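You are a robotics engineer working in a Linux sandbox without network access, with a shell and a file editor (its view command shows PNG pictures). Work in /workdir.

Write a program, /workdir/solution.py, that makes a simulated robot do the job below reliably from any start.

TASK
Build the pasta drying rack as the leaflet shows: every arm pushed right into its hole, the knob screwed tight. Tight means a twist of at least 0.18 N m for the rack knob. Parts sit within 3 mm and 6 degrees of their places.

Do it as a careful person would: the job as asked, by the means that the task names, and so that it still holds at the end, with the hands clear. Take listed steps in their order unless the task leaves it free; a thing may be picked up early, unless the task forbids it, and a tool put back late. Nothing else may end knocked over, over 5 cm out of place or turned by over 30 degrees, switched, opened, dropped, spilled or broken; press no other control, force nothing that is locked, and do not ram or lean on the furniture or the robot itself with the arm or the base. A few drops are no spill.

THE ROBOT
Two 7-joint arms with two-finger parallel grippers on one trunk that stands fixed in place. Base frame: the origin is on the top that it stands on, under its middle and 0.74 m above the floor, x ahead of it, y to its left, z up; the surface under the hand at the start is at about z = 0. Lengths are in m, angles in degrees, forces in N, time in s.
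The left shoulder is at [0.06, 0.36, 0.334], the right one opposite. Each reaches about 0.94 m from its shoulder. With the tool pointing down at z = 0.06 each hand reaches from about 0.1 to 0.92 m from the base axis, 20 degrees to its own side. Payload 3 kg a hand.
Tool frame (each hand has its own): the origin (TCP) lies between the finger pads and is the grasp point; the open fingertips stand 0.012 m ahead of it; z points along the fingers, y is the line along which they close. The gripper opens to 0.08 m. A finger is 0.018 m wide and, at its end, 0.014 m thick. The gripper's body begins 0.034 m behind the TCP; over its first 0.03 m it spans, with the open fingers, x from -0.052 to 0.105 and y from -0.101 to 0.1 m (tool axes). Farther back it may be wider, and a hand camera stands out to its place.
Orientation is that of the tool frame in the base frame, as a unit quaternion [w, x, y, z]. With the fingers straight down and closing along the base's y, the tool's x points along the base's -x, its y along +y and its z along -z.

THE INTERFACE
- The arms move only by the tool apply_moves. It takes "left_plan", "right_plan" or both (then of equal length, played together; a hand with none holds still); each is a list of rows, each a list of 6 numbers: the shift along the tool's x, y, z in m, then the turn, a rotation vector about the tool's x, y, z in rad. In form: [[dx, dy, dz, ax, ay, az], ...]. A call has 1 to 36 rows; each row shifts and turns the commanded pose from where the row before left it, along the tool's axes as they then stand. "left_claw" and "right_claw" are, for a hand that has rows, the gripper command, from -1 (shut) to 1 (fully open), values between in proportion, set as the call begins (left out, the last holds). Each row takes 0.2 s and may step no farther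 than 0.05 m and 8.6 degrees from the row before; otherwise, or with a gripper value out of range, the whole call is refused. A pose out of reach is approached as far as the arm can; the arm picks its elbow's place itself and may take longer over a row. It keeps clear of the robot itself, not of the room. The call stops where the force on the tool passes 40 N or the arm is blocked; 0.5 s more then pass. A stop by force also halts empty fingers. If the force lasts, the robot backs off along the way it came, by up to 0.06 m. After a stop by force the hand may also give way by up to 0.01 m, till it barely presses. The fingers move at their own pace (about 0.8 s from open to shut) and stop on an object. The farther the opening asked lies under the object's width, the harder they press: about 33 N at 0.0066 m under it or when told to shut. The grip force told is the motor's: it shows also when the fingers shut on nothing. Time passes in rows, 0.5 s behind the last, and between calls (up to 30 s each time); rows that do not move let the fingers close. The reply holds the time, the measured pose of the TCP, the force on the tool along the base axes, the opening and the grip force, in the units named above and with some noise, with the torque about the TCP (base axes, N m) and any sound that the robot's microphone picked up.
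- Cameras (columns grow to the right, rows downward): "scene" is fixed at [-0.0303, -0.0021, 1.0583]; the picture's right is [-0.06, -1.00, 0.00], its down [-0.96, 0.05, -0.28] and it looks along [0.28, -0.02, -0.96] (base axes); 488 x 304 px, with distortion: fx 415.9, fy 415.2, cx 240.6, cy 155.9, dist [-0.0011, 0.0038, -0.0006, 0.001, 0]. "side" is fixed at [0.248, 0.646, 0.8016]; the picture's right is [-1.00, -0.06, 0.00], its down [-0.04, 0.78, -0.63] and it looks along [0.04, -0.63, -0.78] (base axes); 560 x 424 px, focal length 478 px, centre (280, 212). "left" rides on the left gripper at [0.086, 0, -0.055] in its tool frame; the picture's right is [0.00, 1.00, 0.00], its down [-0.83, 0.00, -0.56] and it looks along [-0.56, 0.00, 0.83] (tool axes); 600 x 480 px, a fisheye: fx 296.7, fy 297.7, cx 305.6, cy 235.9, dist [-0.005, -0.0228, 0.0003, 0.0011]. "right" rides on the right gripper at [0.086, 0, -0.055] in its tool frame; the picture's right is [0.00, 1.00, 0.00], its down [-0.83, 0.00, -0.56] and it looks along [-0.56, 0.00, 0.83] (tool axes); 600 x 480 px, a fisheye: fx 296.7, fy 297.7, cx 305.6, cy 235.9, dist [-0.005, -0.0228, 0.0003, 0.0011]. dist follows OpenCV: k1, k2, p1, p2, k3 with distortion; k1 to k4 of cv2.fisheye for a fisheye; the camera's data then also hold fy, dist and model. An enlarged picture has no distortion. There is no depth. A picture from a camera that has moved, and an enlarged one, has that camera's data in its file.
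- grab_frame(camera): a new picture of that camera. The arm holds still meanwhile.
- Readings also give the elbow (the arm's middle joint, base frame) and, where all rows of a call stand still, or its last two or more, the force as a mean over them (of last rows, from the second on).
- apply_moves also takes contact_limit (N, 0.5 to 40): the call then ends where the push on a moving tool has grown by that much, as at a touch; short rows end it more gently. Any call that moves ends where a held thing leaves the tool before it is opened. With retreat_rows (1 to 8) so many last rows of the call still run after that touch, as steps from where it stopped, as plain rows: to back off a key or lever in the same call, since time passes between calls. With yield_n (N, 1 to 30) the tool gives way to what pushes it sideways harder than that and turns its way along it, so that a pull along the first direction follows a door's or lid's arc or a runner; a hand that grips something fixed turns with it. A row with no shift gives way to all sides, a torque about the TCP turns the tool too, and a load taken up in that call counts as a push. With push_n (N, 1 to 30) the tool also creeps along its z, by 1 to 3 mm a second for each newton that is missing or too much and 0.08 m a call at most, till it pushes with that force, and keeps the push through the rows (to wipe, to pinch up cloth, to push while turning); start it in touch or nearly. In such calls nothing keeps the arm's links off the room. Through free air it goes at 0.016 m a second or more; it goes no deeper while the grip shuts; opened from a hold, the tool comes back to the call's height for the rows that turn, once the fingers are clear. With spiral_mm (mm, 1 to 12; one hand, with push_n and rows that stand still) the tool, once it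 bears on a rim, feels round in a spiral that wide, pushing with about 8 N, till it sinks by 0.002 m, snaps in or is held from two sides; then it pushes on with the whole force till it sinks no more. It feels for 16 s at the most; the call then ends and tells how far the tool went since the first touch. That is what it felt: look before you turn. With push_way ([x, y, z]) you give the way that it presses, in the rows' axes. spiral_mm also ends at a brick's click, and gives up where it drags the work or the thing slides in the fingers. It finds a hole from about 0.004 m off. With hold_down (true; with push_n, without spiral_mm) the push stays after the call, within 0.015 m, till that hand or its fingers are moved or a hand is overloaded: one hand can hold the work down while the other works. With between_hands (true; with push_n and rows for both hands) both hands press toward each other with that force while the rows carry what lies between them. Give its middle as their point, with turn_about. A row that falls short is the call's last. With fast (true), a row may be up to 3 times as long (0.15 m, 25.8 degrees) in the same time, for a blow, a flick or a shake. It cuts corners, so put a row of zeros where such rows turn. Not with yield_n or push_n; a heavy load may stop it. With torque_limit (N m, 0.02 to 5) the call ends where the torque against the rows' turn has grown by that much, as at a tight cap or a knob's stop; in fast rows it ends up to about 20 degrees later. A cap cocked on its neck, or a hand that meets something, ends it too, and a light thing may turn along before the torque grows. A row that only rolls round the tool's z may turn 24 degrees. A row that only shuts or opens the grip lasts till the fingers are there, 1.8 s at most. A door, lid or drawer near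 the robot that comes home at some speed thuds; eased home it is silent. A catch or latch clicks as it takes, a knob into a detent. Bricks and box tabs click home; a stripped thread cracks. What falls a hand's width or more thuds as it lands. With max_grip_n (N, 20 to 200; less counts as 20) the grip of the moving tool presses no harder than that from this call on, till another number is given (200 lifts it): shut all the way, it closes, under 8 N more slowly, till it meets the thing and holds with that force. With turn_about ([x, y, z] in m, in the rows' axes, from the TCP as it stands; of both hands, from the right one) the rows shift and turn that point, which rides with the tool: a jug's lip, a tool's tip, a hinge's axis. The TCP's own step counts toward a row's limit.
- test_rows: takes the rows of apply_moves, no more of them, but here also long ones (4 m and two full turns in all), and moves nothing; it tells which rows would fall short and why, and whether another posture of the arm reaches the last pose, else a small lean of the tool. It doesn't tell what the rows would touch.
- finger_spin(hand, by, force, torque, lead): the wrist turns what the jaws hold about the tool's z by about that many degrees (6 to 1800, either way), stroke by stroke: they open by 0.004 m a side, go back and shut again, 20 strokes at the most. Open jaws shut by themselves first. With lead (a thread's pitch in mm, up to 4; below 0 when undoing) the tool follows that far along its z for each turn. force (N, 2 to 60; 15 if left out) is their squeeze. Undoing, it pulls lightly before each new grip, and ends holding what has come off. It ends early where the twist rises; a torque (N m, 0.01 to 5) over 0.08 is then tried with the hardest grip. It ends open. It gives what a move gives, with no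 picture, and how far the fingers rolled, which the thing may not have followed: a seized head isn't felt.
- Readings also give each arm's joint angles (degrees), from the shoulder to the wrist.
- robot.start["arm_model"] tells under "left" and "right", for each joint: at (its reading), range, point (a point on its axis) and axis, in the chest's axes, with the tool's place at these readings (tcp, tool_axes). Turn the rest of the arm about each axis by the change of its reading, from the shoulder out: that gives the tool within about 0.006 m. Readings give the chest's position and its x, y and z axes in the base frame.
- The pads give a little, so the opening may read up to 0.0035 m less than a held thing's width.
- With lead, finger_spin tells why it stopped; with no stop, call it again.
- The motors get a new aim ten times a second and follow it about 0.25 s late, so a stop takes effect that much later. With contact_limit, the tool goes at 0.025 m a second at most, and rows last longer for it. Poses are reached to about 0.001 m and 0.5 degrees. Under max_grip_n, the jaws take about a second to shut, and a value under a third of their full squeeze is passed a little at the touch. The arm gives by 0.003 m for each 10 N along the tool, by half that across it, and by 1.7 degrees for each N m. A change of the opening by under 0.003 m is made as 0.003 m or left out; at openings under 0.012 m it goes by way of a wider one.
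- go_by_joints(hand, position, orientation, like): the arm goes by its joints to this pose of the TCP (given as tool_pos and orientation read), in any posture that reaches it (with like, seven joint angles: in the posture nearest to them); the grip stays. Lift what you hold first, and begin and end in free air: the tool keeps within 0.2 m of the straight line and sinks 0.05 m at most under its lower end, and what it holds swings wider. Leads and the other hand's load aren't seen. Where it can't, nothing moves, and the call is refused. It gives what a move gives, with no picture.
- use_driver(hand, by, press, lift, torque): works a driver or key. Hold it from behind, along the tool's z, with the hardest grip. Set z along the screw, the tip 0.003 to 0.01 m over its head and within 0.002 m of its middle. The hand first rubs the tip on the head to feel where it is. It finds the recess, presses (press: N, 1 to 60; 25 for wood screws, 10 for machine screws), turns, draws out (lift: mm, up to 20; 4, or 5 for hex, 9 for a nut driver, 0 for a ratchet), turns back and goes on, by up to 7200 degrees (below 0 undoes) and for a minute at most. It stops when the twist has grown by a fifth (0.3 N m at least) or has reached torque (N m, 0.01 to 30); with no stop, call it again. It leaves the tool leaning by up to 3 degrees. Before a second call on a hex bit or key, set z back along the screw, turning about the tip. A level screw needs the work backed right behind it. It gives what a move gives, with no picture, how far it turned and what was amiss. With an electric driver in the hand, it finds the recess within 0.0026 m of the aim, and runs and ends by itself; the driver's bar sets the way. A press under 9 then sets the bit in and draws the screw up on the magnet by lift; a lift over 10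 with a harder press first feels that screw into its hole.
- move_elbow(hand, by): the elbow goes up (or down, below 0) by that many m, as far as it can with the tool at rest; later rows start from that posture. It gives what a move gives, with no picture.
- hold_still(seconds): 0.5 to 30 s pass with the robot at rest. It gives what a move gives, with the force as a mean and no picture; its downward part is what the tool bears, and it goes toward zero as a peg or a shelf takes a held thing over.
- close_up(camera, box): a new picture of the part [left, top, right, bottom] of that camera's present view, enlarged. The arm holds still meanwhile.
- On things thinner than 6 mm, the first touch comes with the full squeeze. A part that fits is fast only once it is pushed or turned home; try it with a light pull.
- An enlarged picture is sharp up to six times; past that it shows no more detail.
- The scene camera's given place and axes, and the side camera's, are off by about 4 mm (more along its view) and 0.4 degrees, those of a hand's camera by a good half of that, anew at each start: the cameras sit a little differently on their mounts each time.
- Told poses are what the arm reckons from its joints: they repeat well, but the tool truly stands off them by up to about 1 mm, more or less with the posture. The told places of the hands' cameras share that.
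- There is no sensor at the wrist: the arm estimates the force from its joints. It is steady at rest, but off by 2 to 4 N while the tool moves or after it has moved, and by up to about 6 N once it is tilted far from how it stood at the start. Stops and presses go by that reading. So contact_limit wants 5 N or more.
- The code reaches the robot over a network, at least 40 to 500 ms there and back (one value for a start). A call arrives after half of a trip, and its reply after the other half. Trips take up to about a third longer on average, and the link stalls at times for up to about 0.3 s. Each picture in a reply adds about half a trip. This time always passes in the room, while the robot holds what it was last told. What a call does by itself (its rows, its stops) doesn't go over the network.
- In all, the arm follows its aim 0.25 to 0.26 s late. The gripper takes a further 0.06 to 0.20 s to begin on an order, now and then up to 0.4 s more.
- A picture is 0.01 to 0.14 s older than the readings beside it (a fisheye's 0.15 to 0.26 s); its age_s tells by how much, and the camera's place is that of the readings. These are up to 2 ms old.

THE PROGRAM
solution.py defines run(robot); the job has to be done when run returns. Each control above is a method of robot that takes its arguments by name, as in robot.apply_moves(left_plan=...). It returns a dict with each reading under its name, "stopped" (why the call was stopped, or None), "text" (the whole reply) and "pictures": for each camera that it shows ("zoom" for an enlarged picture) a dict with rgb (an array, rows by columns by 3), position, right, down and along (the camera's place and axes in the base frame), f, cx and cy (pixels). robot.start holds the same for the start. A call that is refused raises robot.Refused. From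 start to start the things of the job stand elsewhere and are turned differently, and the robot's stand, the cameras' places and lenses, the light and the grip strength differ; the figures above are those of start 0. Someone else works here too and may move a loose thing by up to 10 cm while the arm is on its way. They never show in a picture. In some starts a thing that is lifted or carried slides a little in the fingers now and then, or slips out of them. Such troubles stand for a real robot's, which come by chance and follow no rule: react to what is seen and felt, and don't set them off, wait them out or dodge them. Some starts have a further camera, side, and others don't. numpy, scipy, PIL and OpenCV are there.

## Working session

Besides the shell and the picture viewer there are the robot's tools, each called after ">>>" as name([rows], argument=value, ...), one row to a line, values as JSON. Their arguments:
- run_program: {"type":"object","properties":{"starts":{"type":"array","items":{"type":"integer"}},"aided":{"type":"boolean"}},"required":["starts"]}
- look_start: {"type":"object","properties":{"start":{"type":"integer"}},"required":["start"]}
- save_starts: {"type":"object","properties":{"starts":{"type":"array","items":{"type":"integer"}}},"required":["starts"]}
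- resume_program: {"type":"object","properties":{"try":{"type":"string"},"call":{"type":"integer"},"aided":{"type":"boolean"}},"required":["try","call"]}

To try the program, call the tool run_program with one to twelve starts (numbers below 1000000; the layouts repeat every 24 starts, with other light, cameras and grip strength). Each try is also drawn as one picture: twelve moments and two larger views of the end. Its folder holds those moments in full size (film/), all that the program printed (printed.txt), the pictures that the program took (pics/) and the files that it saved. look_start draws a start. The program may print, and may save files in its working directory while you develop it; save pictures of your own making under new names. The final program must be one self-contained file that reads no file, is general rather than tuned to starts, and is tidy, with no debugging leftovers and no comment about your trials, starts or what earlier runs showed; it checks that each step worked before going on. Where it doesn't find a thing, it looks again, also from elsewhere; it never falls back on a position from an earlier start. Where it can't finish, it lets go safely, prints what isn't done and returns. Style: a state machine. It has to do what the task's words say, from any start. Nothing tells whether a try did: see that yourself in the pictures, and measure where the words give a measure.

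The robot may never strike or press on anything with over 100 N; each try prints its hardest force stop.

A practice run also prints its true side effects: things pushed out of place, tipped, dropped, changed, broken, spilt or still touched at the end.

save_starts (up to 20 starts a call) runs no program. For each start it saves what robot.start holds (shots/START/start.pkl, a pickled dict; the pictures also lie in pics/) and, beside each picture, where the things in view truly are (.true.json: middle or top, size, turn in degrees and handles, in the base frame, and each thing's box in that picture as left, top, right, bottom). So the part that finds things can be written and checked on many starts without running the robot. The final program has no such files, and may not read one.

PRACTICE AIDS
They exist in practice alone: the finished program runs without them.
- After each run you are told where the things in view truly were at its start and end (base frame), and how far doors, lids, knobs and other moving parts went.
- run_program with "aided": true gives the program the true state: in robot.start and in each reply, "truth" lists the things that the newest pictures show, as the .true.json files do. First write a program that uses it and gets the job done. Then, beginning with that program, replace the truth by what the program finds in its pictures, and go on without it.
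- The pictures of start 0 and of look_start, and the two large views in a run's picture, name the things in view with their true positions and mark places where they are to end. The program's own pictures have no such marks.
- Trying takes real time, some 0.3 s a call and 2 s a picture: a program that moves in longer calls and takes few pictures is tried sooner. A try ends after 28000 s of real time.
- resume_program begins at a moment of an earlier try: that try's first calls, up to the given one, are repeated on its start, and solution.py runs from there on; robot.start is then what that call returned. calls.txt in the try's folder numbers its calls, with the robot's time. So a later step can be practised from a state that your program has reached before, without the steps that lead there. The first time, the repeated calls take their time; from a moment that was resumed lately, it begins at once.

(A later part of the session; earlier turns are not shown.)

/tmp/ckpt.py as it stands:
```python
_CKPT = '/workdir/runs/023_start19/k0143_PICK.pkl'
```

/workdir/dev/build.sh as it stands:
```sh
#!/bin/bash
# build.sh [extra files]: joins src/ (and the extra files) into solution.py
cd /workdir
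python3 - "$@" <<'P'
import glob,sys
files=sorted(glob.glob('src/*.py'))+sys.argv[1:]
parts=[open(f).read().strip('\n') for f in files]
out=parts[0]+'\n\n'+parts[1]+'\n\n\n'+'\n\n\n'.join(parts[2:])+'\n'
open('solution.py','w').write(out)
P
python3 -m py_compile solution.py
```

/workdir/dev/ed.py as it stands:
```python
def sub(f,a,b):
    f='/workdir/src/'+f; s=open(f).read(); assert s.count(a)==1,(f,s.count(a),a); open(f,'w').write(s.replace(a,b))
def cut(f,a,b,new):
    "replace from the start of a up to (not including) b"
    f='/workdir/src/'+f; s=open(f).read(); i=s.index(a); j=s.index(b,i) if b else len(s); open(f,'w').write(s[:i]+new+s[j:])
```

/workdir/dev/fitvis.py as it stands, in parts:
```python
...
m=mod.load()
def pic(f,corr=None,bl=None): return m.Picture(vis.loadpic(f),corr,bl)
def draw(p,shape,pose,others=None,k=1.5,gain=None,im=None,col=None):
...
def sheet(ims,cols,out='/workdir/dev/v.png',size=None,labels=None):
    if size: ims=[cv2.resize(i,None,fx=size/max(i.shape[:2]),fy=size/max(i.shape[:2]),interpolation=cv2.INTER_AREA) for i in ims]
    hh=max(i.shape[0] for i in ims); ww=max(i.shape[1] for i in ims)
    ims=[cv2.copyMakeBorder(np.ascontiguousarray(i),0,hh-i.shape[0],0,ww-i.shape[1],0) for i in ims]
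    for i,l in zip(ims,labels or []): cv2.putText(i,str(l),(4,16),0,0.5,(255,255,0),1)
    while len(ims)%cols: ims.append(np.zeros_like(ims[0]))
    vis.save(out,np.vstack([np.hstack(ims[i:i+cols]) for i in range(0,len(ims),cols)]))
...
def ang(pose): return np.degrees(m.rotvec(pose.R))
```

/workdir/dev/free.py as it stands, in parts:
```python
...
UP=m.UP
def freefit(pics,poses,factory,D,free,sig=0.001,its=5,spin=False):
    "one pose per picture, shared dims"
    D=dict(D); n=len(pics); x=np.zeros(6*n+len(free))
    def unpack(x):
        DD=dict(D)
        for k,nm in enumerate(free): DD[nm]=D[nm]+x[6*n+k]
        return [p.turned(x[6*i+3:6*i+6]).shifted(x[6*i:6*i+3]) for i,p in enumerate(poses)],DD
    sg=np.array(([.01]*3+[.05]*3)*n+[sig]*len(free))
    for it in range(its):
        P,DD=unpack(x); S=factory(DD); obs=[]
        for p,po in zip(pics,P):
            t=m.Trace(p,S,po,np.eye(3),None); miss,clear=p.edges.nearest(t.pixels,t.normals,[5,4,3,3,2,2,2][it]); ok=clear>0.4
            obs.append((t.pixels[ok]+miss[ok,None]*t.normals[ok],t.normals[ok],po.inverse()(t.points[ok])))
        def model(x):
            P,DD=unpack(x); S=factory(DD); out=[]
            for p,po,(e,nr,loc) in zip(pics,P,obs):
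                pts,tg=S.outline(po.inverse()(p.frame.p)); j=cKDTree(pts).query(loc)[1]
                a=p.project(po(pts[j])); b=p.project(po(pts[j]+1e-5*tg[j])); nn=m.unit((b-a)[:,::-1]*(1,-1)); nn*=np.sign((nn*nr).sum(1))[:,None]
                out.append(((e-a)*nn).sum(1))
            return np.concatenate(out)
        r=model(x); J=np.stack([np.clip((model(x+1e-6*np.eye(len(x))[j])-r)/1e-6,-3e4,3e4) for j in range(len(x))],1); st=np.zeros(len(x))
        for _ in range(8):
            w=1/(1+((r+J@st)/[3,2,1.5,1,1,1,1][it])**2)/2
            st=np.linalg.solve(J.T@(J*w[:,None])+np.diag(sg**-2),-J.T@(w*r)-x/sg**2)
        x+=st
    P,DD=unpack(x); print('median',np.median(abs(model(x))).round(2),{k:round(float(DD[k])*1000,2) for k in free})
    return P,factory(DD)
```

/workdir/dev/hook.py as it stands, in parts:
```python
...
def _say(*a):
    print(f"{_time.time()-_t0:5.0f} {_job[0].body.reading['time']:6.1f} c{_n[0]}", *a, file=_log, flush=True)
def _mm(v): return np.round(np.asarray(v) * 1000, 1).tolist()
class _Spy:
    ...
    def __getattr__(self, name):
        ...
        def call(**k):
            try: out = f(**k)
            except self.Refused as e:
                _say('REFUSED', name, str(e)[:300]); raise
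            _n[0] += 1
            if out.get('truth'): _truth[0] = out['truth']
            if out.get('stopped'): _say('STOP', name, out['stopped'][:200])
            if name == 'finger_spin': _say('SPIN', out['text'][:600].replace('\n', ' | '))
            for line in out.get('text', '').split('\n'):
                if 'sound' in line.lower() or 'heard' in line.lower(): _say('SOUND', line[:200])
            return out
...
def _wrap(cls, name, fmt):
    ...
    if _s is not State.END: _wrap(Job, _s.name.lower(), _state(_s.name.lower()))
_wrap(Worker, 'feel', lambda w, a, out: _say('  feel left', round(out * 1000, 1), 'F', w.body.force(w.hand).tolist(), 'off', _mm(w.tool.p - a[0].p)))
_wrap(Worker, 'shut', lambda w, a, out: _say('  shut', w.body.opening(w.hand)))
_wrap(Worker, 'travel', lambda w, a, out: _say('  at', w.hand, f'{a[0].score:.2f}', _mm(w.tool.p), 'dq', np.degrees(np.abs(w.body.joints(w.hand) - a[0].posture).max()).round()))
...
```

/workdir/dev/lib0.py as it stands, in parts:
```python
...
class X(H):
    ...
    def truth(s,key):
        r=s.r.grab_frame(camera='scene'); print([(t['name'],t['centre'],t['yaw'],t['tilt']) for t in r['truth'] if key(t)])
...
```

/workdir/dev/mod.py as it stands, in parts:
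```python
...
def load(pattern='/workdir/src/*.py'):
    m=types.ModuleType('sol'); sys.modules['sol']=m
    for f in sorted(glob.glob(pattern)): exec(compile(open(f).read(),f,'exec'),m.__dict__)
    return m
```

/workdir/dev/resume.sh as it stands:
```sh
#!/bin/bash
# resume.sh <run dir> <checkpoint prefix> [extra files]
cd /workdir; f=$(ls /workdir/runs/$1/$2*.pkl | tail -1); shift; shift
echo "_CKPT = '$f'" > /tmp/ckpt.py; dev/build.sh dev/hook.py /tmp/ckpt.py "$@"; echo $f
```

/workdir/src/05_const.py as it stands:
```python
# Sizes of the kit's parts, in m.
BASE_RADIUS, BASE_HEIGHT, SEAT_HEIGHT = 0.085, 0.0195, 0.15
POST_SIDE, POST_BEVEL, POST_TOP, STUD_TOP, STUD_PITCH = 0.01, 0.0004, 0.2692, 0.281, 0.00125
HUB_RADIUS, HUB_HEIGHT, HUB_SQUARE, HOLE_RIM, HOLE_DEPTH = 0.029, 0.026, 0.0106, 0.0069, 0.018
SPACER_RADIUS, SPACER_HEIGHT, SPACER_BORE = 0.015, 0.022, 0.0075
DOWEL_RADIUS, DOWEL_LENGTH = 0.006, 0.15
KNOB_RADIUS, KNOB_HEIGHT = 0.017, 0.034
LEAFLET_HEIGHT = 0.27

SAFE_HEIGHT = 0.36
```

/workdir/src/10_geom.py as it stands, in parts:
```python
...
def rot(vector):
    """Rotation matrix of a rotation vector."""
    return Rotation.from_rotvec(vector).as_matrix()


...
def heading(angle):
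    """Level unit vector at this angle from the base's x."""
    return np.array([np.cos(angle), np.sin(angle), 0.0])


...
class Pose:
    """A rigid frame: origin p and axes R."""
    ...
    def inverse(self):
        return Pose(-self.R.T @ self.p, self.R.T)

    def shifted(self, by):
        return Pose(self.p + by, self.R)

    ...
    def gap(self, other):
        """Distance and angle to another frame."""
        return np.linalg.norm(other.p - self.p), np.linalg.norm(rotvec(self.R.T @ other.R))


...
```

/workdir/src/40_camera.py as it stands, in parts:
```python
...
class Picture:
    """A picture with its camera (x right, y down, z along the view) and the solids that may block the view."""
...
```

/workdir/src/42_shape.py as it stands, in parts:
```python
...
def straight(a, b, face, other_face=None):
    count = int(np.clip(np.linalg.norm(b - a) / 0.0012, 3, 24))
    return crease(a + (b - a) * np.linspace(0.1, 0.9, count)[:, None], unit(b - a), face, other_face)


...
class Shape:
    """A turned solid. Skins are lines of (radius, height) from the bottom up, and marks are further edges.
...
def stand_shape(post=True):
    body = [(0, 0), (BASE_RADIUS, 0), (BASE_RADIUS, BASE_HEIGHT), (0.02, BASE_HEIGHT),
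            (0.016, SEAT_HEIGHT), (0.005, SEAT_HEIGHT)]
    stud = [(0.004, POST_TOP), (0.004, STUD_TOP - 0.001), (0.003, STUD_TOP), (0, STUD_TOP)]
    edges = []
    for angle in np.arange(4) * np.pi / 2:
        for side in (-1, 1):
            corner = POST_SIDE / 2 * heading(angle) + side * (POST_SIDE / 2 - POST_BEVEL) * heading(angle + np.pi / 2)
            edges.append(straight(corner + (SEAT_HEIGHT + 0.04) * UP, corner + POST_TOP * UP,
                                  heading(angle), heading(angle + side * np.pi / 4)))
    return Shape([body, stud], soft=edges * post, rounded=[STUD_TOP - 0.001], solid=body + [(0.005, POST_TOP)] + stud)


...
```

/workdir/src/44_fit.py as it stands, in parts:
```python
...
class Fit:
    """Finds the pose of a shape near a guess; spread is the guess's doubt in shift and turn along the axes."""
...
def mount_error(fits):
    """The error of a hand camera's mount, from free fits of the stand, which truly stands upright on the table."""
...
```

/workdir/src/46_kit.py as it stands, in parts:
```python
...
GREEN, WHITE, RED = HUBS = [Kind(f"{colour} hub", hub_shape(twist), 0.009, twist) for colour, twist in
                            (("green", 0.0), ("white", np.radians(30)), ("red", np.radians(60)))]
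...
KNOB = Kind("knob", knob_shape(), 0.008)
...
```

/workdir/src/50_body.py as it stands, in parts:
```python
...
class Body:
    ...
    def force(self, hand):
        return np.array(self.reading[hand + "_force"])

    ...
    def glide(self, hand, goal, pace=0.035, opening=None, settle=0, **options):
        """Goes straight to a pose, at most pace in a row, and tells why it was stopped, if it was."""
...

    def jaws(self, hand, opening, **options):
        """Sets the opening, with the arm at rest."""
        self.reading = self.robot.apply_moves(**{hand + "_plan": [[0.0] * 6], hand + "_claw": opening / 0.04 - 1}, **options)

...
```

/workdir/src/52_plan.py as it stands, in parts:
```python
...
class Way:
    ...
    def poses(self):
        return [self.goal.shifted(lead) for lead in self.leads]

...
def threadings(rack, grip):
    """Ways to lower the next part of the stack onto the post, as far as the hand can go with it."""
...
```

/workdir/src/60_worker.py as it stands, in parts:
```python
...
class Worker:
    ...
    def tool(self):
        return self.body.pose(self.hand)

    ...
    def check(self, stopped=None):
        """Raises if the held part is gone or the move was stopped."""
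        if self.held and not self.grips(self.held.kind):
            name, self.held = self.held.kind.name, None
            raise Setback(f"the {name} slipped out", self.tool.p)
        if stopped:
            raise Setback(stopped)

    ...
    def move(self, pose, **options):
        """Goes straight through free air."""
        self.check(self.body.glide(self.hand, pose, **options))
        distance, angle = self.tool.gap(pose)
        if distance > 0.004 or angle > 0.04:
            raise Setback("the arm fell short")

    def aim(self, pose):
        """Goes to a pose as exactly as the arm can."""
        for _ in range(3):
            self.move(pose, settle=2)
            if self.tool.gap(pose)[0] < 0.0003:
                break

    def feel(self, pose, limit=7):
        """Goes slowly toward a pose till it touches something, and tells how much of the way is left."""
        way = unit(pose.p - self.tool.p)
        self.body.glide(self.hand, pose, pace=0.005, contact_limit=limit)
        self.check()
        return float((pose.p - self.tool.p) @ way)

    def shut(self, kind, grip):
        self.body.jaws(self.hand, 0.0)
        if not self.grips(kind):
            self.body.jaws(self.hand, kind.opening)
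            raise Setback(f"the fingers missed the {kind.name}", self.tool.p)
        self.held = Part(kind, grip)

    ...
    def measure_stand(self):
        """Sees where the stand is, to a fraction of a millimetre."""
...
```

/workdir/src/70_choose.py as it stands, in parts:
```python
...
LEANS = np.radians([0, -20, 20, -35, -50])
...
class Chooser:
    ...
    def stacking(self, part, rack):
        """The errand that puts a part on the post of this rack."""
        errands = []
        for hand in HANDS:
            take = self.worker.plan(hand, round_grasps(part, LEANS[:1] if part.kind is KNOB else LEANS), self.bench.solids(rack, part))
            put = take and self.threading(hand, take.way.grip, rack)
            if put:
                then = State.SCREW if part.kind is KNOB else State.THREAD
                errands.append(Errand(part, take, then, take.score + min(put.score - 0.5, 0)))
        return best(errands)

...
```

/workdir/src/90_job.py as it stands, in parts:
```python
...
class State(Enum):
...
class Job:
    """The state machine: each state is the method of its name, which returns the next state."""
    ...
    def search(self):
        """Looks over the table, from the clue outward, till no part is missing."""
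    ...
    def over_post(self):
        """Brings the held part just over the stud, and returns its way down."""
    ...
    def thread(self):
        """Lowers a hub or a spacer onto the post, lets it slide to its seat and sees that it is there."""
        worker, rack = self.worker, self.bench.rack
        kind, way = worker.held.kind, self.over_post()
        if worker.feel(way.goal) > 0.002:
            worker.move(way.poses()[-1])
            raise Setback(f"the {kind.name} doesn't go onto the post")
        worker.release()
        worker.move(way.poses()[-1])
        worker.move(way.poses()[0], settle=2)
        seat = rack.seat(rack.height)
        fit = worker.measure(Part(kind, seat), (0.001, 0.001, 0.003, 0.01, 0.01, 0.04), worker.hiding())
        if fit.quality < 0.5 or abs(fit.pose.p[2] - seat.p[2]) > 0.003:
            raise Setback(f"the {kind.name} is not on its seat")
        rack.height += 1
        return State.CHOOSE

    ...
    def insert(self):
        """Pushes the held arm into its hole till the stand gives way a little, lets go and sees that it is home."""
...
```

```bash
cd /workdir && ./py - <<'P'
s=open('/workdir/dev/free.py').read()
s=s.replace("sig=0.001,its=5,spin=False)","sig=0.001,its=5,ps=[.01]*3+[.05]*3)").replace("np.array(([.01]*3+[.05]*3)*n","np.array(list(ps)*n")
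open('/workdir/dev/free.py','w').write(s)
P
cat > /tmp/t21.py <<'P'
from free import *
import pickle,glob
C=m.Pose(np.array([1.3,-2.8,-2.8])/1e3,m.rot(np.radians([-.34,-.02,-.06])))
fs=sorted(glob.glob('/workdir/runs/025_start19/pics/*_zoom.png'))
fs=[f for f in fs if int(f.split('/')[-1][:3])>0][:16]
for rep in range(2):
  fits=[m.Fit([pic(f,C)],m.GREEN.rough,m.Pose((.1462,.134,.0135)),(.003,.003,.004,.05,.05,0)).search() for f in fs]
  print(np.array([f.pose.p for f in fits]).std(0)*1e3,np.array([f.pose.p for f in fits]).mean(0)*1e3,np.degrees(np.array([f.pose.z for f in fits]).std(0)))
  for f in fits: f.pose=f.pose.shifted(-0.013*UP)
  # mount_error uses the lever to the pose's origin; small enough here
  C=C*m.mount_error(fits); print(C.p*1e3,ang(C))
pickle.dump((C.p,C.R),open('/tmp/C.pkl','wb'))
log=pickle.load(open('/workdir/runs/023_start19/scale.pkl','rb'))
def P(d,c):
    rgb,p,R,f,cc=d; return m.Picture(dict(rgb=rgb,position=p,along=R[:,2],right=R[:,0],f=f[0],cx=cc[0]+.5,cy=cc[1]+.5),c)
pose=m.Pose((0.2904,-0.0166,0),m.rot(np.radians(0.8)*UP))
a,b=[P(d,C) for d in log[1][1]]
sheet([draw(a,m.STAND,pose,k=2.5,gain=.7)[:750,200:1300],draw(b,m.STAND,pose,k=1.5,gain=.7)[150:900]],2)
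P
./py /tmp/t21.py; python3 -c "
import sys;sys.path.insert(0,'/workdir/dev');import truth
print([(t['name'],t['size']) for t in truth.load(19) if 'arm' not in t['name']])"
```

```text
[0.5514 0.5318 0.0975] [146.21   134.0529  14.2014] [0.0761 0.0861 0.0001]
[ 1.1794 -2.564  -1.3804] [-0.2354 -0.0085 -0.047 ]
[0.0511 0.0748 0.0971] [146.2093 134.0539  13.0005] [0.0271 0.0309 0.    ]
[ 1.1825 -2.581  -1.3921] [-0.2344 -0.0084 -0.0469]
[('green rack hub', [0.058, 0.058, 0.026]), ('pasta rack stand', [0.17, 0.17, 0.281]), ('rack spacer', [0.03, 0.03, 0.022]), ('rack spacer', [0.03, 0.03, 0.022]), ('red rack hub', [0.058, 0.058, 0.026]), ('white rack hub', [0.058, 0.058, 0.026])]
```

View /workdir/dev/v.png

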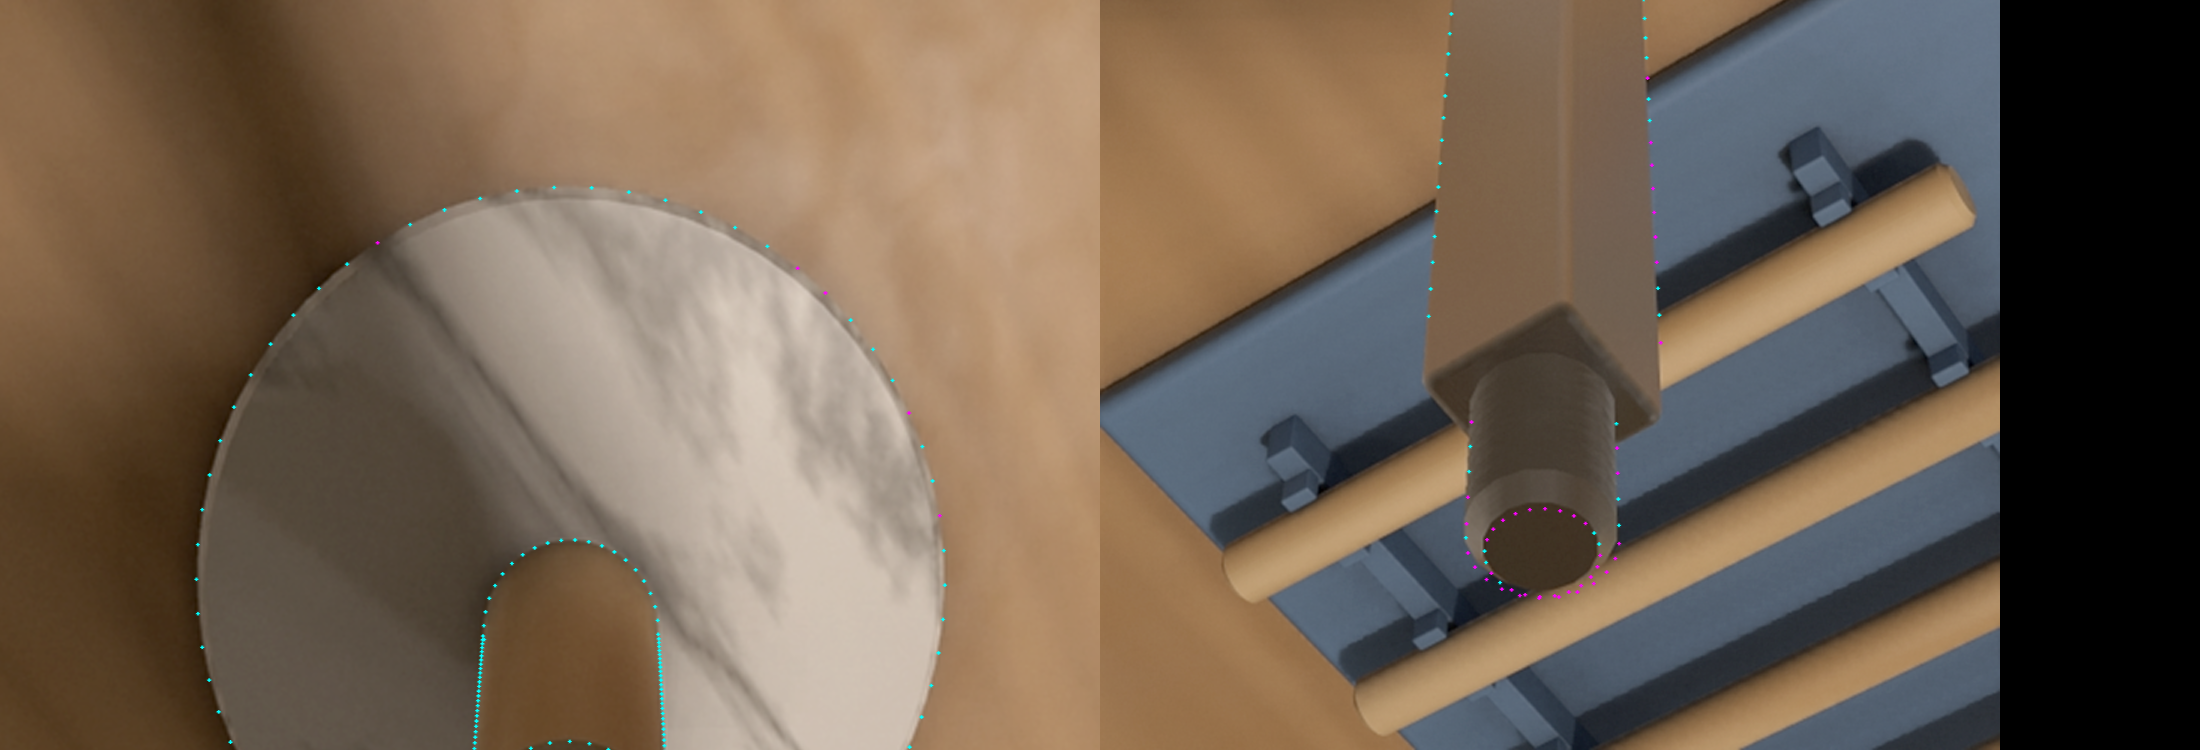

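```bash
cd /workdir && cat > /tmp/t22.py <<'P'
from free import *
import pickle,glob
C=m.Pose(*pickle.load(open('/tmp/C.pkl','rb')))
log=pickle.load(open('/workdir/runs/023_start19/scale.pkl','rb'))
def P(d,c):
    rgb,p,R,f,cc=d; return m.Picture(dict(rgb=rgb,position=p,along=R[:,2],right=R[:,0],f=f[0],cx=cc[0]+.5,cy=cc[1]+.5),c)
pics=[P(d,C) for h,ds in log[:5] for d in ds]+[pic(f'/workdir/runs/023_start19/pics/{n:03d}_zoom.png',C) for n in (33,34,38,39,43,44)]
def fac(D):
    g=type('G',(),D)
    body=[(0,0),(g.br,0),(g.br,g.bh-g.bz),(g.br-g.bb,g.bh),(g.c0,g.bh),(g.c1,g.seat-g.cb),(g.c1-g.cb,g.seat),(0.005,g.seat)]
    stud=[(g.sr,g.pt),(g.sr,g.st-g.sc),(g.sr2,g.st),(0,g.st)]
    edges=[]
    for angle in np.arange(4)*np.pi/2:
        for side in (-1,1):
            corner=g.ps/2*m.heading(angle)+side*(g.ps/2-0.0004)*m.heading(angle+np.pi/2)
            edges.append(m.straight(corner+0.19*UP,corner+g.pt*UP,m.heading(angle),m.heading(angle+side*np.pi/4)))
    return m.Shape([body,stud],soft=edges,solid=body+[(0.005,g.pt)]+stud,step=.001,rounded=[g.seat-g.cb])
D=dict(br=.085,bh=.021,bz=.003,bb=.003,c0=.02,c1=.016,cb=.0003,seat=.15,ps=.01,pt=.269,st=.281,sr=.004,sr2=.003,sc=.0025)
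pose=m.Pose((0.2904,-0.0166,0),m.rot(np.radians(0.8)*UP))
Ps,S=freefit(pics,[pose]*len(pics),fac,D,['br','bh','bz','bb','c0','c1','seat','ps','st','sr','sr2','sc'],its=6,ps=[.0002,.0002,.0001,.0002,.0002,.01],sig=.0015)
print(np.array([p.p for p in Ps]).mean(0)*1e3,np.array([p.p for p in Ps]).std(0)*1e3)
sheet([draw(pics[i],S,Ps[i],k=1.25,gain=.7) for i in (2,3,1)],3)
P
./py /tmp/t22.py
```

```text
Traceback (most recent call last):
  File "/tmp/t22.py", line 7, in <module>
    pics=[P(d,C) for h,ds in log[:5] for d in ds]+[pic(f'/workdir/runs/023_start19/pics/{n:03d}_zoom.png',C) for n in (33,34,38,39,43,44)]
                                                   ~~~^^^^^^^^^^^^^^^^^^^^^^^^^^^^^^^^^^^^^^^^^^^^^^^^^^^^^^
  File "/workdir/dev/fitvis.py", line 5, in pic
    def pic(f,corr=None,bl=None): return m.Picture(vis.loadpic(f),corr,bl)
                                                   ~~~~~~~~~~~^^^
  File "/workdir/dev/vis.py", line 4, in loadpic
    d=json.load(open(f[:-4]+'.json'))
                ~~~~^^^^^^^^^^^^^^^^
FileNotFoundError: [Errno 2] No such file or directory: '/workdir/runs/023_start19/pics/043_zoom.json'
```

View /workdir/dev/v.png

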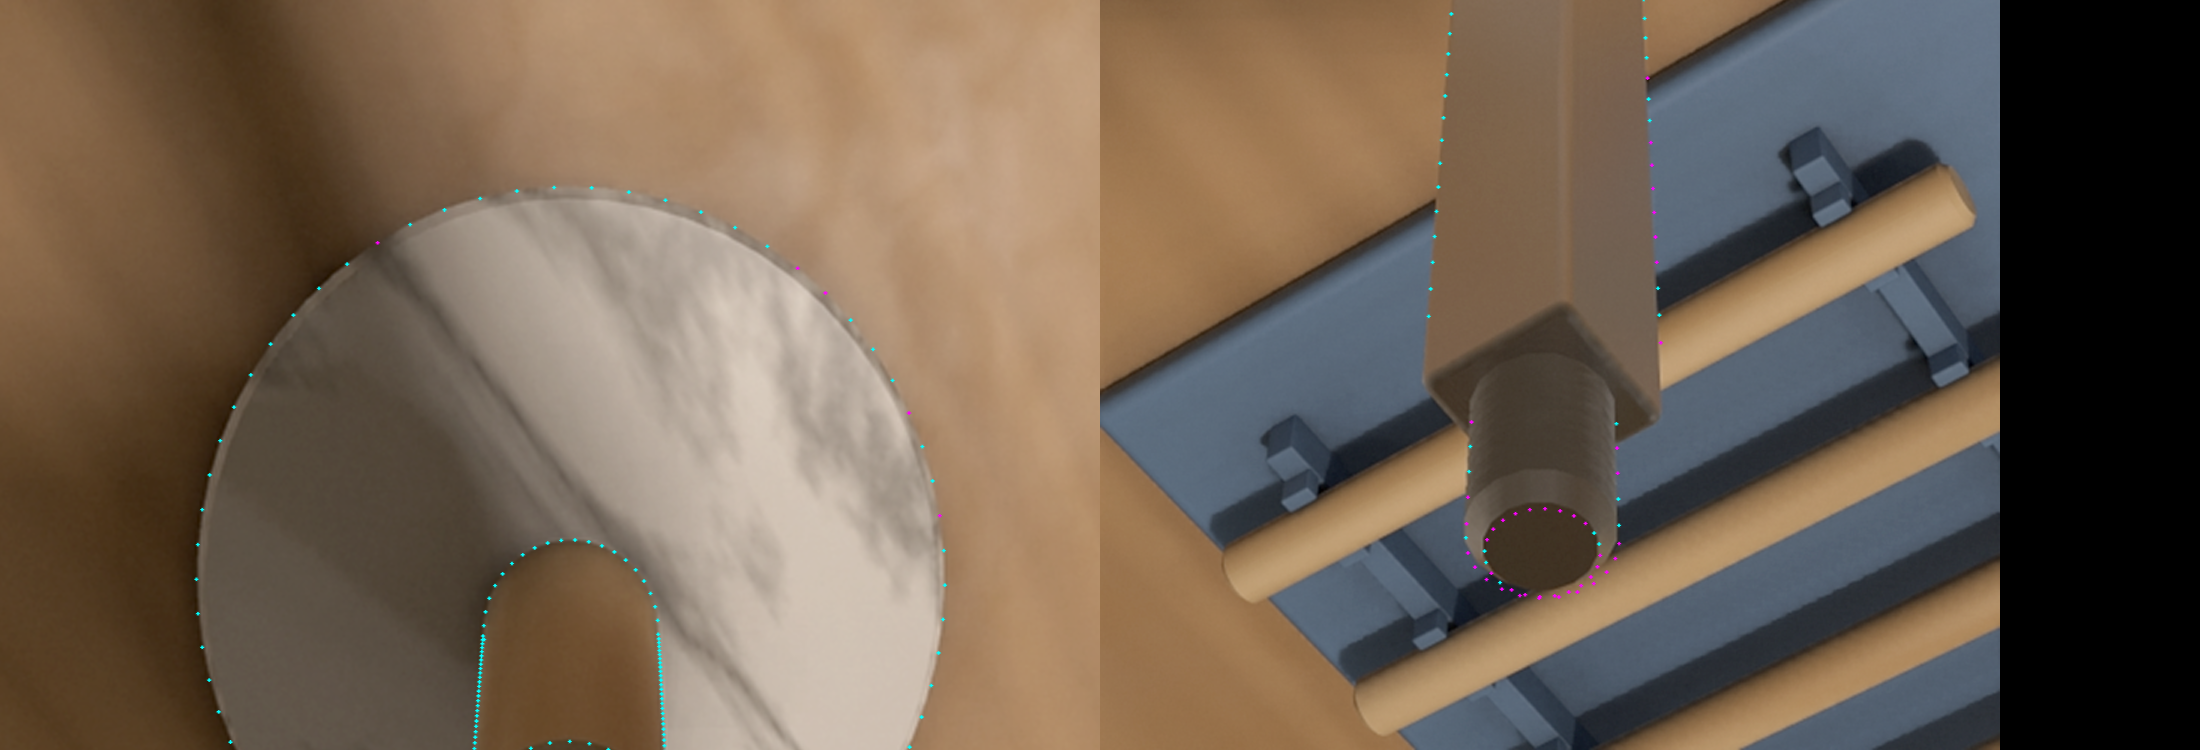

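```bash
cd /workdir && sed -i 's#runs/023_start19/pics/{n:03d}#runs/020_start19/pics/{n:03d}#' /tmp/t22.py && ./py /tmp/t22.py
```

```text
median 0.26 {'br': 84.88, 'bh': 21.31, 'bz': 2.51, 'bb': 2.04, 'c0': 19.84, 'c1': 16.15, 'seat': 149.8, 'ps': 9.91, 'st': 280.82, 'sr': 4.01, 'sr2': 2.96, 'sc': 1.42}
[290.3131 -16.6217  -0.    ] [0.1013 0.1438 0.0404]
```

View /workdir/dev/v.png

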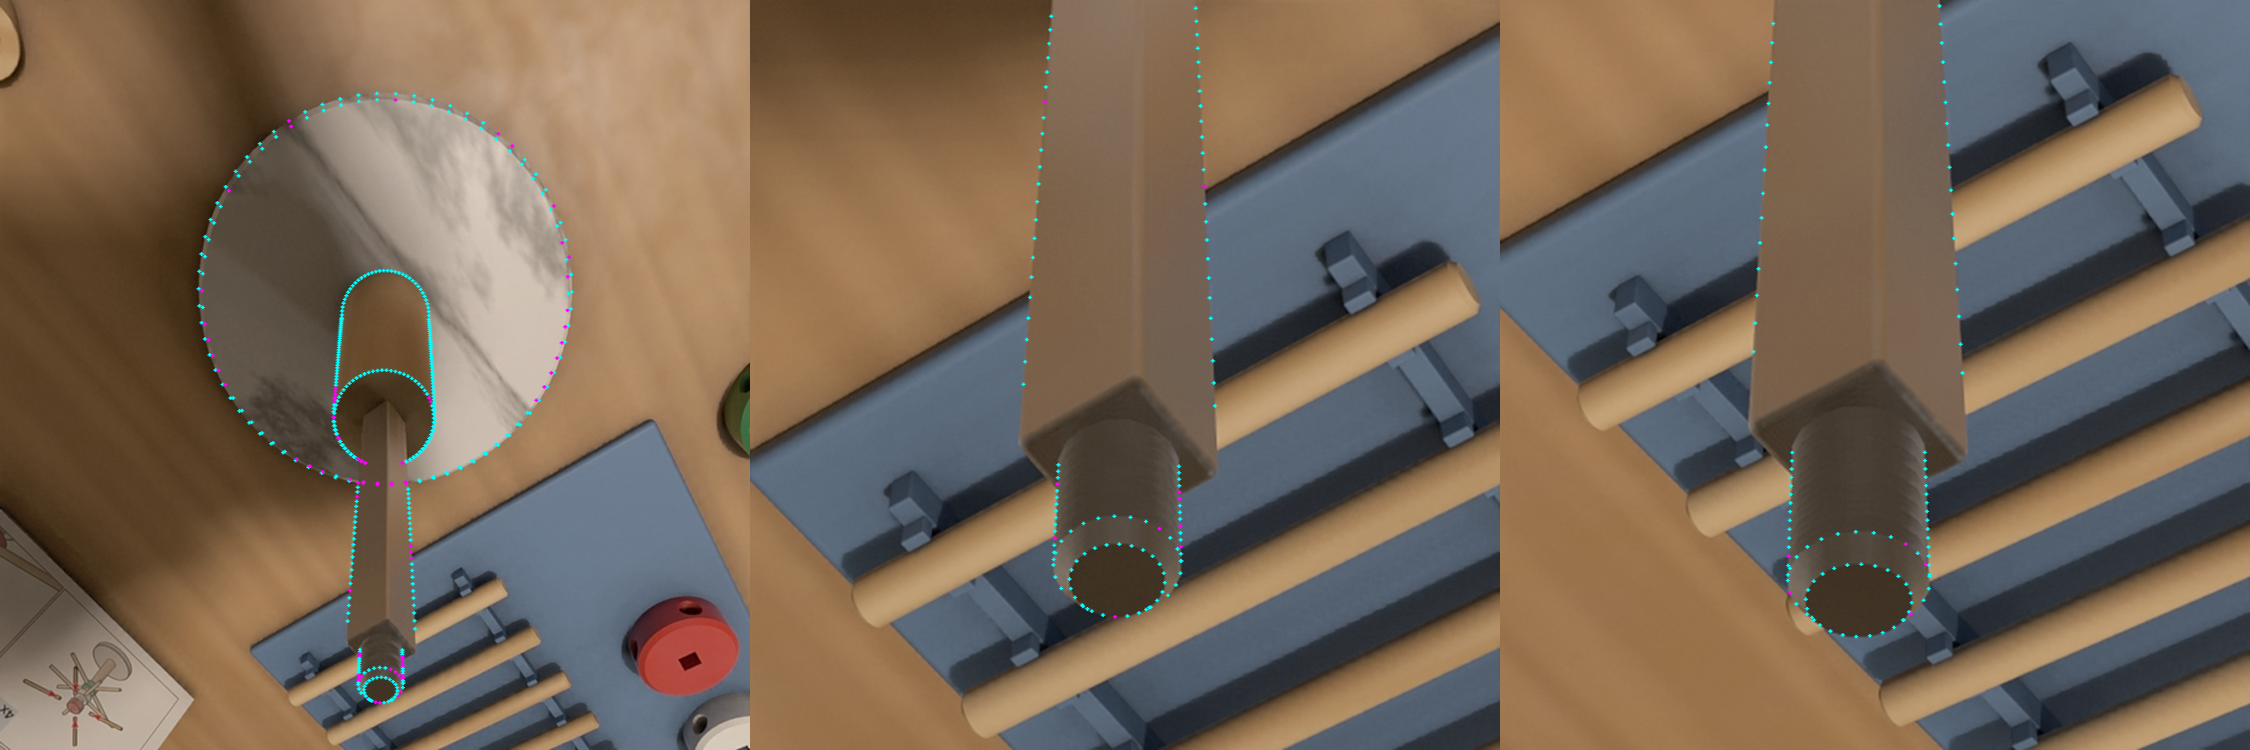

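```bash
cd /workdir && ./py - <<'P'
from ed import *
sub('05_const.py','0.085, 0.0195, 0.15','0.0849, 0.0215, 0.15')
cut('42_shape.py','    body = [(0, 0), (BASE_RADIUS, 0)','    edges = []','''    body = [(0, 0), (BASE_RADIUS, 0), (BASE_RADIUS, BASE_HEIGHT - 0.0025), (BASE_RADIUS - 0.002, BASE_HEIGHT),
            (0.0199, BASE_HEIGHT), (0.016, SEAT_HEIGHT), (0.005, SEAT_HEIGHT)]
    stud = [(0.004, POST_TOP), (0.004, STUD_TOP - 0.0014), (0.003, STUD_TOP), (0, STUD_TOP)]
''')
sub('42_shape.py',"soft=edges * post, rounded=[STUD_TOP - 0.001], solid","soft=edges * post, solid")
P
cat > /tmp/t23.py <<'P'
from free import *
import pickle,glob
C0=m.Pose(*pickle.load(open('/tmp/C.pkl','rb'))); print('hub',C0.p*1e3,ang(C0))
for run in ('020','021','022','023'):
  fs=sorted(glob.glob(f'/workdir/runs/{run}_start19/pics/*_zoom.png'))[1:13]
  for h,sl in (('left',fs[:6]),('right',fs[6:])):
    C=m.Pose()
    for rep in range(2):
      fits=[m.Fit([pic(a,C),pic(b,C)],m.ROUND_STAND,m.Pose((0.29,-0.016,0)),(0.007,0.007,0.005,0.005,0.005,0)).search() for a,b in zip(sl[::2],sl[1::2])]
      C=C*m.mount_error(fits); print(run,h,(C.p*1e3).round(2),ang(C).round(3),[round(f.quality,2) for f in fits],end=' ')
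    print()
P
./py /tmp/t23.py
cat > dev/t_spi.py <<'P'
def _prepare(j):
    def thread(self):
        w, rack = self.worker, self.bench.rack
        way = self.over_post()
        for dx, dy, da in [(0,0,0),(-1,0,0),(1.5,1,0),(1.5,-1.5,2),(3,0,0)]:
            g = way.goal * Pose((dx / 1000, dy / 1000, 0), rot(np.radians(da) * UP))
            w.aim(g.shifted(way.leads[-1]))
            for _ in range(2):
                t = self.body.reading['time']
                r = self.body.reading = self.robot.apply_moves(right_plan=[[0.0] * 6], push_n=8, spiral_mm=3)
                print(dx, dy, da, 'at', _mm((g.inverse() * w.tool).p), 't', round(r['time'] - t, 1), r['stopped'], '|', r['text'][:260].split('time')[0])
                if w.tool.p[2] < 0.28: break
            w.move(Pose((*w.tool.p[:2], 0.31), w.tool.R), pace=0.01)
            w.move(way.poses()[0], settle=2)
            p0 = rack.pose.p; w.measure_stand(); print('   stand moved', _mm(way.goal.R.T @ (rack.pose.p - p0))[:2])
            way = min(threadings(rack, w.held.pose), key=lambda way: w.tool.gap(way.goal)[1])
        return State.END
    Job.thread = thread
P
dev/resume.sh 023_start19 k0155 dev/t_spi.py
```

```text
hub [ 1.1825 -2.581  -1.3921] [-0.2344 -0.0084 -0.0469]
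020 left [-2.05  1.7   3.91] [-0.13   0.002  0.084] [0.78, 0.78, 0.76] 020 left [-2.08  1.73  3.92] [-0.133  0.002  0.086] [0.78, 0.79, 0.76] 
020 right [ 1.21 -2.71 -2.02] [-0.276 -0.006 -0.052] [0.78, 0.77, 0.77] 020 right [ 1.24 -2.76 -2.07] [-0.284 -0.008 -0.051] [0.78, 0.77, 0.77] 
021 left [-1.91  1.72  3.78] [-0.141  0.006  0.081] [0.76, 0.78, 0.77] 021 left [-1.96  1.75  3.77] [-0.145  0.007  0.082] [0.76, 0.79, 0.77] 
021 right [ 1.27 -2.62 -1.9 ] [-0.261 -0.015 -0.058] [0.78, 0.78, 0.77] 021 right [ 1.31 -2.69 -1.95] [-0.269 -0.018 -0.057] [0.77, 0.78, 0.76] 
022 left [-1.96  1.67  3.92] [-0.137  0.002  0.081] [0.77, 0.78, 0.77] 022 left [-2.01  1.71  3.94] [-0.14   0.002  0.084] [0.77, 0.78, 0.77] 
022 right [ 1.17 -2.94 -2.02] [-0.266 -0.015 -0.052] [0.77, 0.79, 0.77] 022 right [ 1.21 -3.02 -2.07] [-0.273 -0.019 -0.049] [0.77, 0.79, 0.77] 
023 left [-2.15  1.58  3.99] [-0.147 -0.005  0.086] [0.76, 0.79, 0.77] 023 left [-2.2   1.61  4.  ] [-0.15  -0.007  0.09 ] [0.76, 0.79, 0.77] 
023 right [ 1.22 -2.69 -1.95] [-0.277 -0.012 -0.06 ] [0.77, 0.78, 0.77] 023 right [ 1.25 -2.77 -2.01] [-0.286 -0.013 -0.062] [0.77, 0.78, 0.77] 
/workdir/runs/023_start19/k0155_THREAD.pkl
```

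>>> resume_program(try="023_start19", call=155)

```text
start 19: the program ran to its end; ended at 293 s after 15 calls; force stops 0; side effects: rack hub0 is still touched; picture: runs/026_start19/film.png
truly, at the start (base frame, m): pasta rack stand middle [0.29, -0.016, 0.141], turned -179.0 degrees; green rack hub middle [0.146, 0.134, 0.013], turned 118.0 degrees; rack arm middle [0.39, 0.34, 0.024], turned 0.0 degrees; rack arm middle [0.396, -0.234, 0.024], turned 2.0 degrees; rack arm middle [0.39, 0.3, 0.024], turned 0.0 degrees; rack arm middle [0.397, -0.273, 0.024], turned 2.0 degrees; rack spacer middle [0.251, -0.23, 0.019], turned -111.0 degrees; white rack hub middle [0.248, 0.33, 0.021], turned -60.0 degrees; rack arm middle [0.39, 0.26, 0.024], turned 0.0 degrees; rack arm middle [0.398, -0.313, 0.024], turned 2.0 degrees; rack arm middle [0.39, 0.22, 0.024], turned 0.0 degrees; rack arm middle [0.4, -0.353, 0.024], turned 2.0 degrees; rack spacer middle [0.361, -0.192, 0.016], turned 17.0 degrees; red rack hub middle [0.248, 0.24, 0.021], turned -30.0 degrees; rack arm middle [0.39, 0.18, 0.024], turned 0.0 degrees; rack arm middle [0.401, -0.393, 0.024], turned 2.0 degrees
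truly, at the end (base frame, m): pasta rack stand middle [0.289, -0.016, 0.141], turned -179.0 degrees; green rack hub middle [0.287, -0.018, 0.296], turned 91.0 degrees; rack arm middle [0.39, 0.34, 0.024], turned 0.0 degrees; rack arm middle [0.396, -0.234, 0.024], turned 2.0 degrees; rack arm middle [0.39, 0.3, 0.024], turned 0.0 degrees; rack arm middle [0.397, -0.273, 0.024], turned 2.0 degrees; rack spacer middle [0.498, 0.467, 0.011], turned -6.0 degrees; white rack hub middle [0.248, 0.33, 0.021], turned -60.0 degrees; rack arm middle [0.39, 0.26, 0.024], turned 0.0 degrees; rack arm middle [0.398, -0.313, 0.024], turned 2.0 degrees; rack arm middle [0.39, 0.22, 0.024], turned 0.0 degrees; rack arm middle [0.4, -0.353, 0.024], turned 2.0 degrees; rack spacer middle [0.361, -0.192, 0.016], turned 17.0 degrees; red rack hub middle [0.248, 0.24, 0.021], turned -30.0 degrees; rack arm middle [0.39, 0.18, 0.024], turned 0.0 degrees; rack arm middle [0.401, -0.393, 0.024], turned 2.0 degrees
0 0 0 at [0.9, 0.4, 9.8] t 21.2 None | 
the arm fell short
```

```bash
cd /workdir && cut -c1-200 runs/026_start19/log.txt | tail -8; cat runs/026_start19/calls.txt | tail -5; cat > /tmp/x.py <<'P'
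P
sed -i "s/r\['text'\]\[:260\].split('time')\[0\]/[l for l in r['text'].split(chr(10)) if not l.startswith(('left','right','chest','time'))], r['right_force'], r['right_moment'], _mm(w.tool.p)/; s/w.move(Pose((\*w.tool.p\[:2\], 0.31), w.tool.R), pace=0.01)/self.body.glide(w.hand, Pose((*w.tool.p[:2], 0.31), w.tool.R), pace=0.01); print('up', _mm(w.tool.p))/" dev/t_spi.py
cat >> dev/t_spi.py <<'P'
    j.body.correction['right'] = Pose(np.array([1.2, -2.7, -1.9]) / 1e3, rot(np.radians([-0.265, -0.012, -0.055])))
P
dev/resume.sh 023_start19 k0155 dev/t_spi.py
```

```text
    9  258.2 c159   at right 0.96 [290.7, -16.9, 359.2] dq 0.0
   12  258.2 c161   fit measure_stand q0.82 s1.00 p[290.3, -16.8, 0.4] d[0.2, -0.2, 0.6] [0.1, -0.0, -0.0] yaw0.7 
   13  258.2 c162   fit measure_grip q0.82 s1.00 p[291.1, -17.1, 350.0] d[0.2, -0.4, 0.4] [-0.1, 0.1, 0.0] yaw0.4 
   14  258.2 c162   fit measure_grip q0.82 s1.00 p[291.1, -17.1, 350.0] d[-0.0, -0.0, 0.0] [0.0, -0.0, -1.2] yaw1.3 
   48  292.4 c170 RECOVER -> FINISH 
   48  292.4 c170 FINISH -> END 
166 266.1 s apply_moves
167 267.5 s apply_moves
168 268.9 s apply_moves
169 290.1 s apply_moves
170 292.4 s apply_moves
/workdir/runs/023_start19/k0155_THREAD.pkl
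```

>>> resume_program(try="023_start19", call=155)

```text
start 19: the program ran to its end; ended at 378 s after 50 calls; force stops 0; side effects: rack hub0 is still touched; picture: runs/027_start19/film.png
truly, at the start (base frame, m): pasta rack stand middle [0.29, -0.016, 0.141], turned -179.0 degrees; green rack hub middle [0.146, 0.134, 0.013], turned 118.0 degrees; rack arm middle [0.39, 0.34, 0.024], turned 0.0 degrees; rack arm middle [0.396, -0.234, 0.024], turned 2.0 degrees; rack arm middle [0.39, 0.3, 0.024], turned 0.0 degrees; rack arm middle [0.397, -0.273, 0.024], turned 2.0 degrees; rack spacer middle [0.251, -0.23, 0.019], turned -111.0 degrees; white rack hub middle [0.248, 0.33, 0.021], turned -60.0 degrees; rack arm middle [0.39, 0.26, 0.024], turned 0.0 degrees; rack arm middle [0.398, -0.313, 0.024], turned 2.0 degrees; rack arm middle [0.39, 0.22, 0.024], turned 0.0 degrees; rack arm middle [0.4, -0.353, 0.024], turned 2.0 degrees; rack spacer middle [0.361, -0.192, 0.016], turned 17.0 degrees; red rack hub middle [0.248, 0.24, 0.021], turned -30.0 degrees; rack arm middle [0.39, 0.18, 0.024], turned 0.0 degrees; rack arm middle [0.401, -0.393, 0.024], turned 2.0 degrees
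truly, at the end (base frame, m): pasta rack stand middle [0.291, -0.017, 0.141], turned -180.0 degrees; green rack hub middle [0.291, -0.016, 0.349], turned 91.0 degrees; rack arm middle [0.39, 0.34, 0.024], turned 0.0 degrees; rack arm middle [0.396, -0.234, 0.024], turned 2.0 degrees; rack arm middle [0.39, 0.3, 0.024], turned 0.0 degrees; rack arm middle [0.397, -0.273, 0.024], turned 2.0 degrees; rack spacer middle [0.498, 0.467, 0.011], turned -6.0 degrees; white rack hub middle [0.248, 0.33, 0.021], turned -60.0 degrees; rack arm middle [0.39, 0.26, 0.024], turned 0.0 degrees; rack arm middle [0.398, -0.313, 0.024], turned 2.0 degrees; rack arm middle [0.39, 0.22, 0.024], turned 0.0 degrees; rack arm middle [0.4, -0.353, 0.024], turned 2.0 degrees; rack spacer middle [0.361, -0.192, 0.016], turned 17.0 degrees; red rack hub middle [0.248, 0.24, 0.021], turned -30.0 degrees; rack arm middle [0.39, 0.18, 0.024], turned 0.0 degrees; rack arm middle [0.401, -0.393, 0.024], turned 2.0 degrees
0 0 0 at [0.4, 0.6, 9.7] t 22.2 None | ['the right tool went since the first touch: [-0.0008, -0.0004, 0.0001]'] [9.1, -1.2, 7.5] [0.02, 0.17, -0.02] [289.3, -17.6, 247.3]
up [286.4, -17.8, 306.3]
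   stand moved [-0.6, -0.1]
-1 0 0 at [1.6, -0.4, 10.0] t 6.5 stopped in row 1 (right hand): it sank and bears again, or is held from two sides; the commanded pose is now the measured one | ['the right tool went since the first touch: [0.0003, -0.0008, -0.0424]', 'stopped in row 1 (right hand): it sank and bears again, or is held from two sides; the commanded pose is now the measured one'] [0.6, 1.2, 1.0] [-0.17, 0.1, 0.07] [290.4, -17.2, 247.0]
up [290.5, -17.7, 310.6]
   stand moved [0.0, 0.1]
1.5 1 0 at [0.9, -0.3, 9.4] t 24.0 None | ['the right tool went since the first touch: [-0.0005, -0.0014, 0.0004]'] [6.3, 6.3, 5.7] [-0.07, 0.36, 0.09] [289.2, -19.0, 247.6]
up [287.6, -20.2, 306.2]
   stand moved [0.9, -0.8]
1.5 -1.5 2 at [-0.8, 1.8, 9.9] t 6.0 stopped in row 1 (right hand): it sank and bears again, or is held from two sides; the commanded pose is now the measured one | ['the right tool went since the first touch: [-0.0004, -0.0004, -0.0419]', 'stopped in row 1 (right hand): it sank and bears again, or is held from two sides; the commanded pose is now the measured one'] [1.0, 1.7, 1.7] [-0.27, 0.19, 0.12] [290.4, -18.2, 247.1]
up [290.5, -18.7, 309.9]
   stand moved [0.0, 0.2]
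3 0 0 at [-2.4, -0.2, 9.9] t 7.6 stopped in row 1 (right hand): it sank and bears again, or is held from two sides; the commanded pose is now the measured one | ['the right tool went since the first touch: [0.0001, 0.0011, -0.0429]', 'stopped in row 1 (right hand): it sank and bears again, or is held from two sides; the commanded pose is now the measured one'] [1.3, -0.5, 0.2] [0.02, 0.26, 0.07] [290.7, -18.1, 247.1]
up [290.3, -18.1, 310.2]
   stand moved [0.1, -0.0]
```

```bash
cd /workdir && sed -i 's/0.0849, 0.0215, 0.15/0.0849, 0.0208, 0.15/' src/05_const.py && sed -i "s/for run in ('020','021','022','023')/for run in ('021','023')/; s/for rep in range(2)/for rep in range(1)/" /tmp/t23.py && ./py /tmp/t23.py && ./py - <<'P'
from ed import *
sub('60_worker.py','''    def shut(self, kind, grip):''','''    def grope(self, way):
        """Presses lightly along the way and circles, till the held part drops into what it bears on."""
        self.body.press(self.hand, way, push_n=8, spiral_mm=3)
        self.check()

    def shut(self, kind, grip):''')
sub('50_body.py','''    def jaws(self''','''    def press(self, hand, way, **options):
        """Lets the tool creep along a direction by force."""
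        along = (way @ self.pose(hand).R).tolist()
        self.reading = self.robot.apply_moves(**{hand + "_plan": [[0.0] * 6]}, push_way=along, **options)

    def jaws(self''')
sub('90_job.py','''        if worker.feel(way.goal) > 0.002:
            worker.move(way.poses()[-1])
''','''        if worker.feel(way.goal) > 0.002:
            worker.grope(-UP)
        if worker.tool.p[2] > way.goal.p[2] + 0.003:
            worker.move(way.poses()[-1])
''')
sub('70_choose.py','LEANS[:1] if part.kind is KNOB else LEANS)','LEANS[:1 if part.kind is KNOB else 3])')
s=open('/workdir/dev/hook.py').read()
s=s.replace("_wrap(Worker, 'shut'","_wrap(Worker, 'grope', lambda w, a, out: _say('  grope', _mm(w.tool.p), w.body.force(w.hand).tolist()))\n_wrap(Worker, 'shut'")
s=s.replace("'off', _mm(w.tool.p - a[0].p)))","'off', _mm((a[0].inverse() * w.tool).p)))")
s=s.replace("_say('STOP', name, out['stopped'][:200])","_say('STOP', name, out['stopped'][:110].split('; the comm')[0])")
open('/workdir/dev/hook.py','w').write(s)
P
cat > /tmp/corr.py <<'P'
def _prepare(j):
    j.body.correction['right'] = Pose(np.array([1.2, -2.6, -1.5]) / 1e3, rot(np.radians([-0.24, -0.012, -0.055])))
    j.body.correction['left'] = Pose(np.array([-2.05, 1.75, 4.4]) / 1e3, rot(np.radians([-0.11, 0, 0.084])))
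P
dev/resume.sh 023_start19 k0155 /tmp/corr.py
```

```text
hub [ 1.1825 -2.581  -1.3921] [-0.2344 -0.0084 -0.0469]
021 left [-1.89  1.88  4.41] [-0.067  0.004  0.079] [0.76, 0.78, 0.77] 
021 right [ 1.26 -2.42 -1.26] [-0.183 -0.013 -0.056] [0.77, 0.77, 0.76] 
023 left [-2.12  1.74  4.6 ] [-0.076 -0.009  0.082] [0.76, 0.79, 0.76] 
023 right [ 1.2  -2.48 -1.31] [-0.198 -0.011 -0.058] [0.77, 0.78, 0.77] 
/workdir/runs/023_start19/k0155_THREAD.pkl
```

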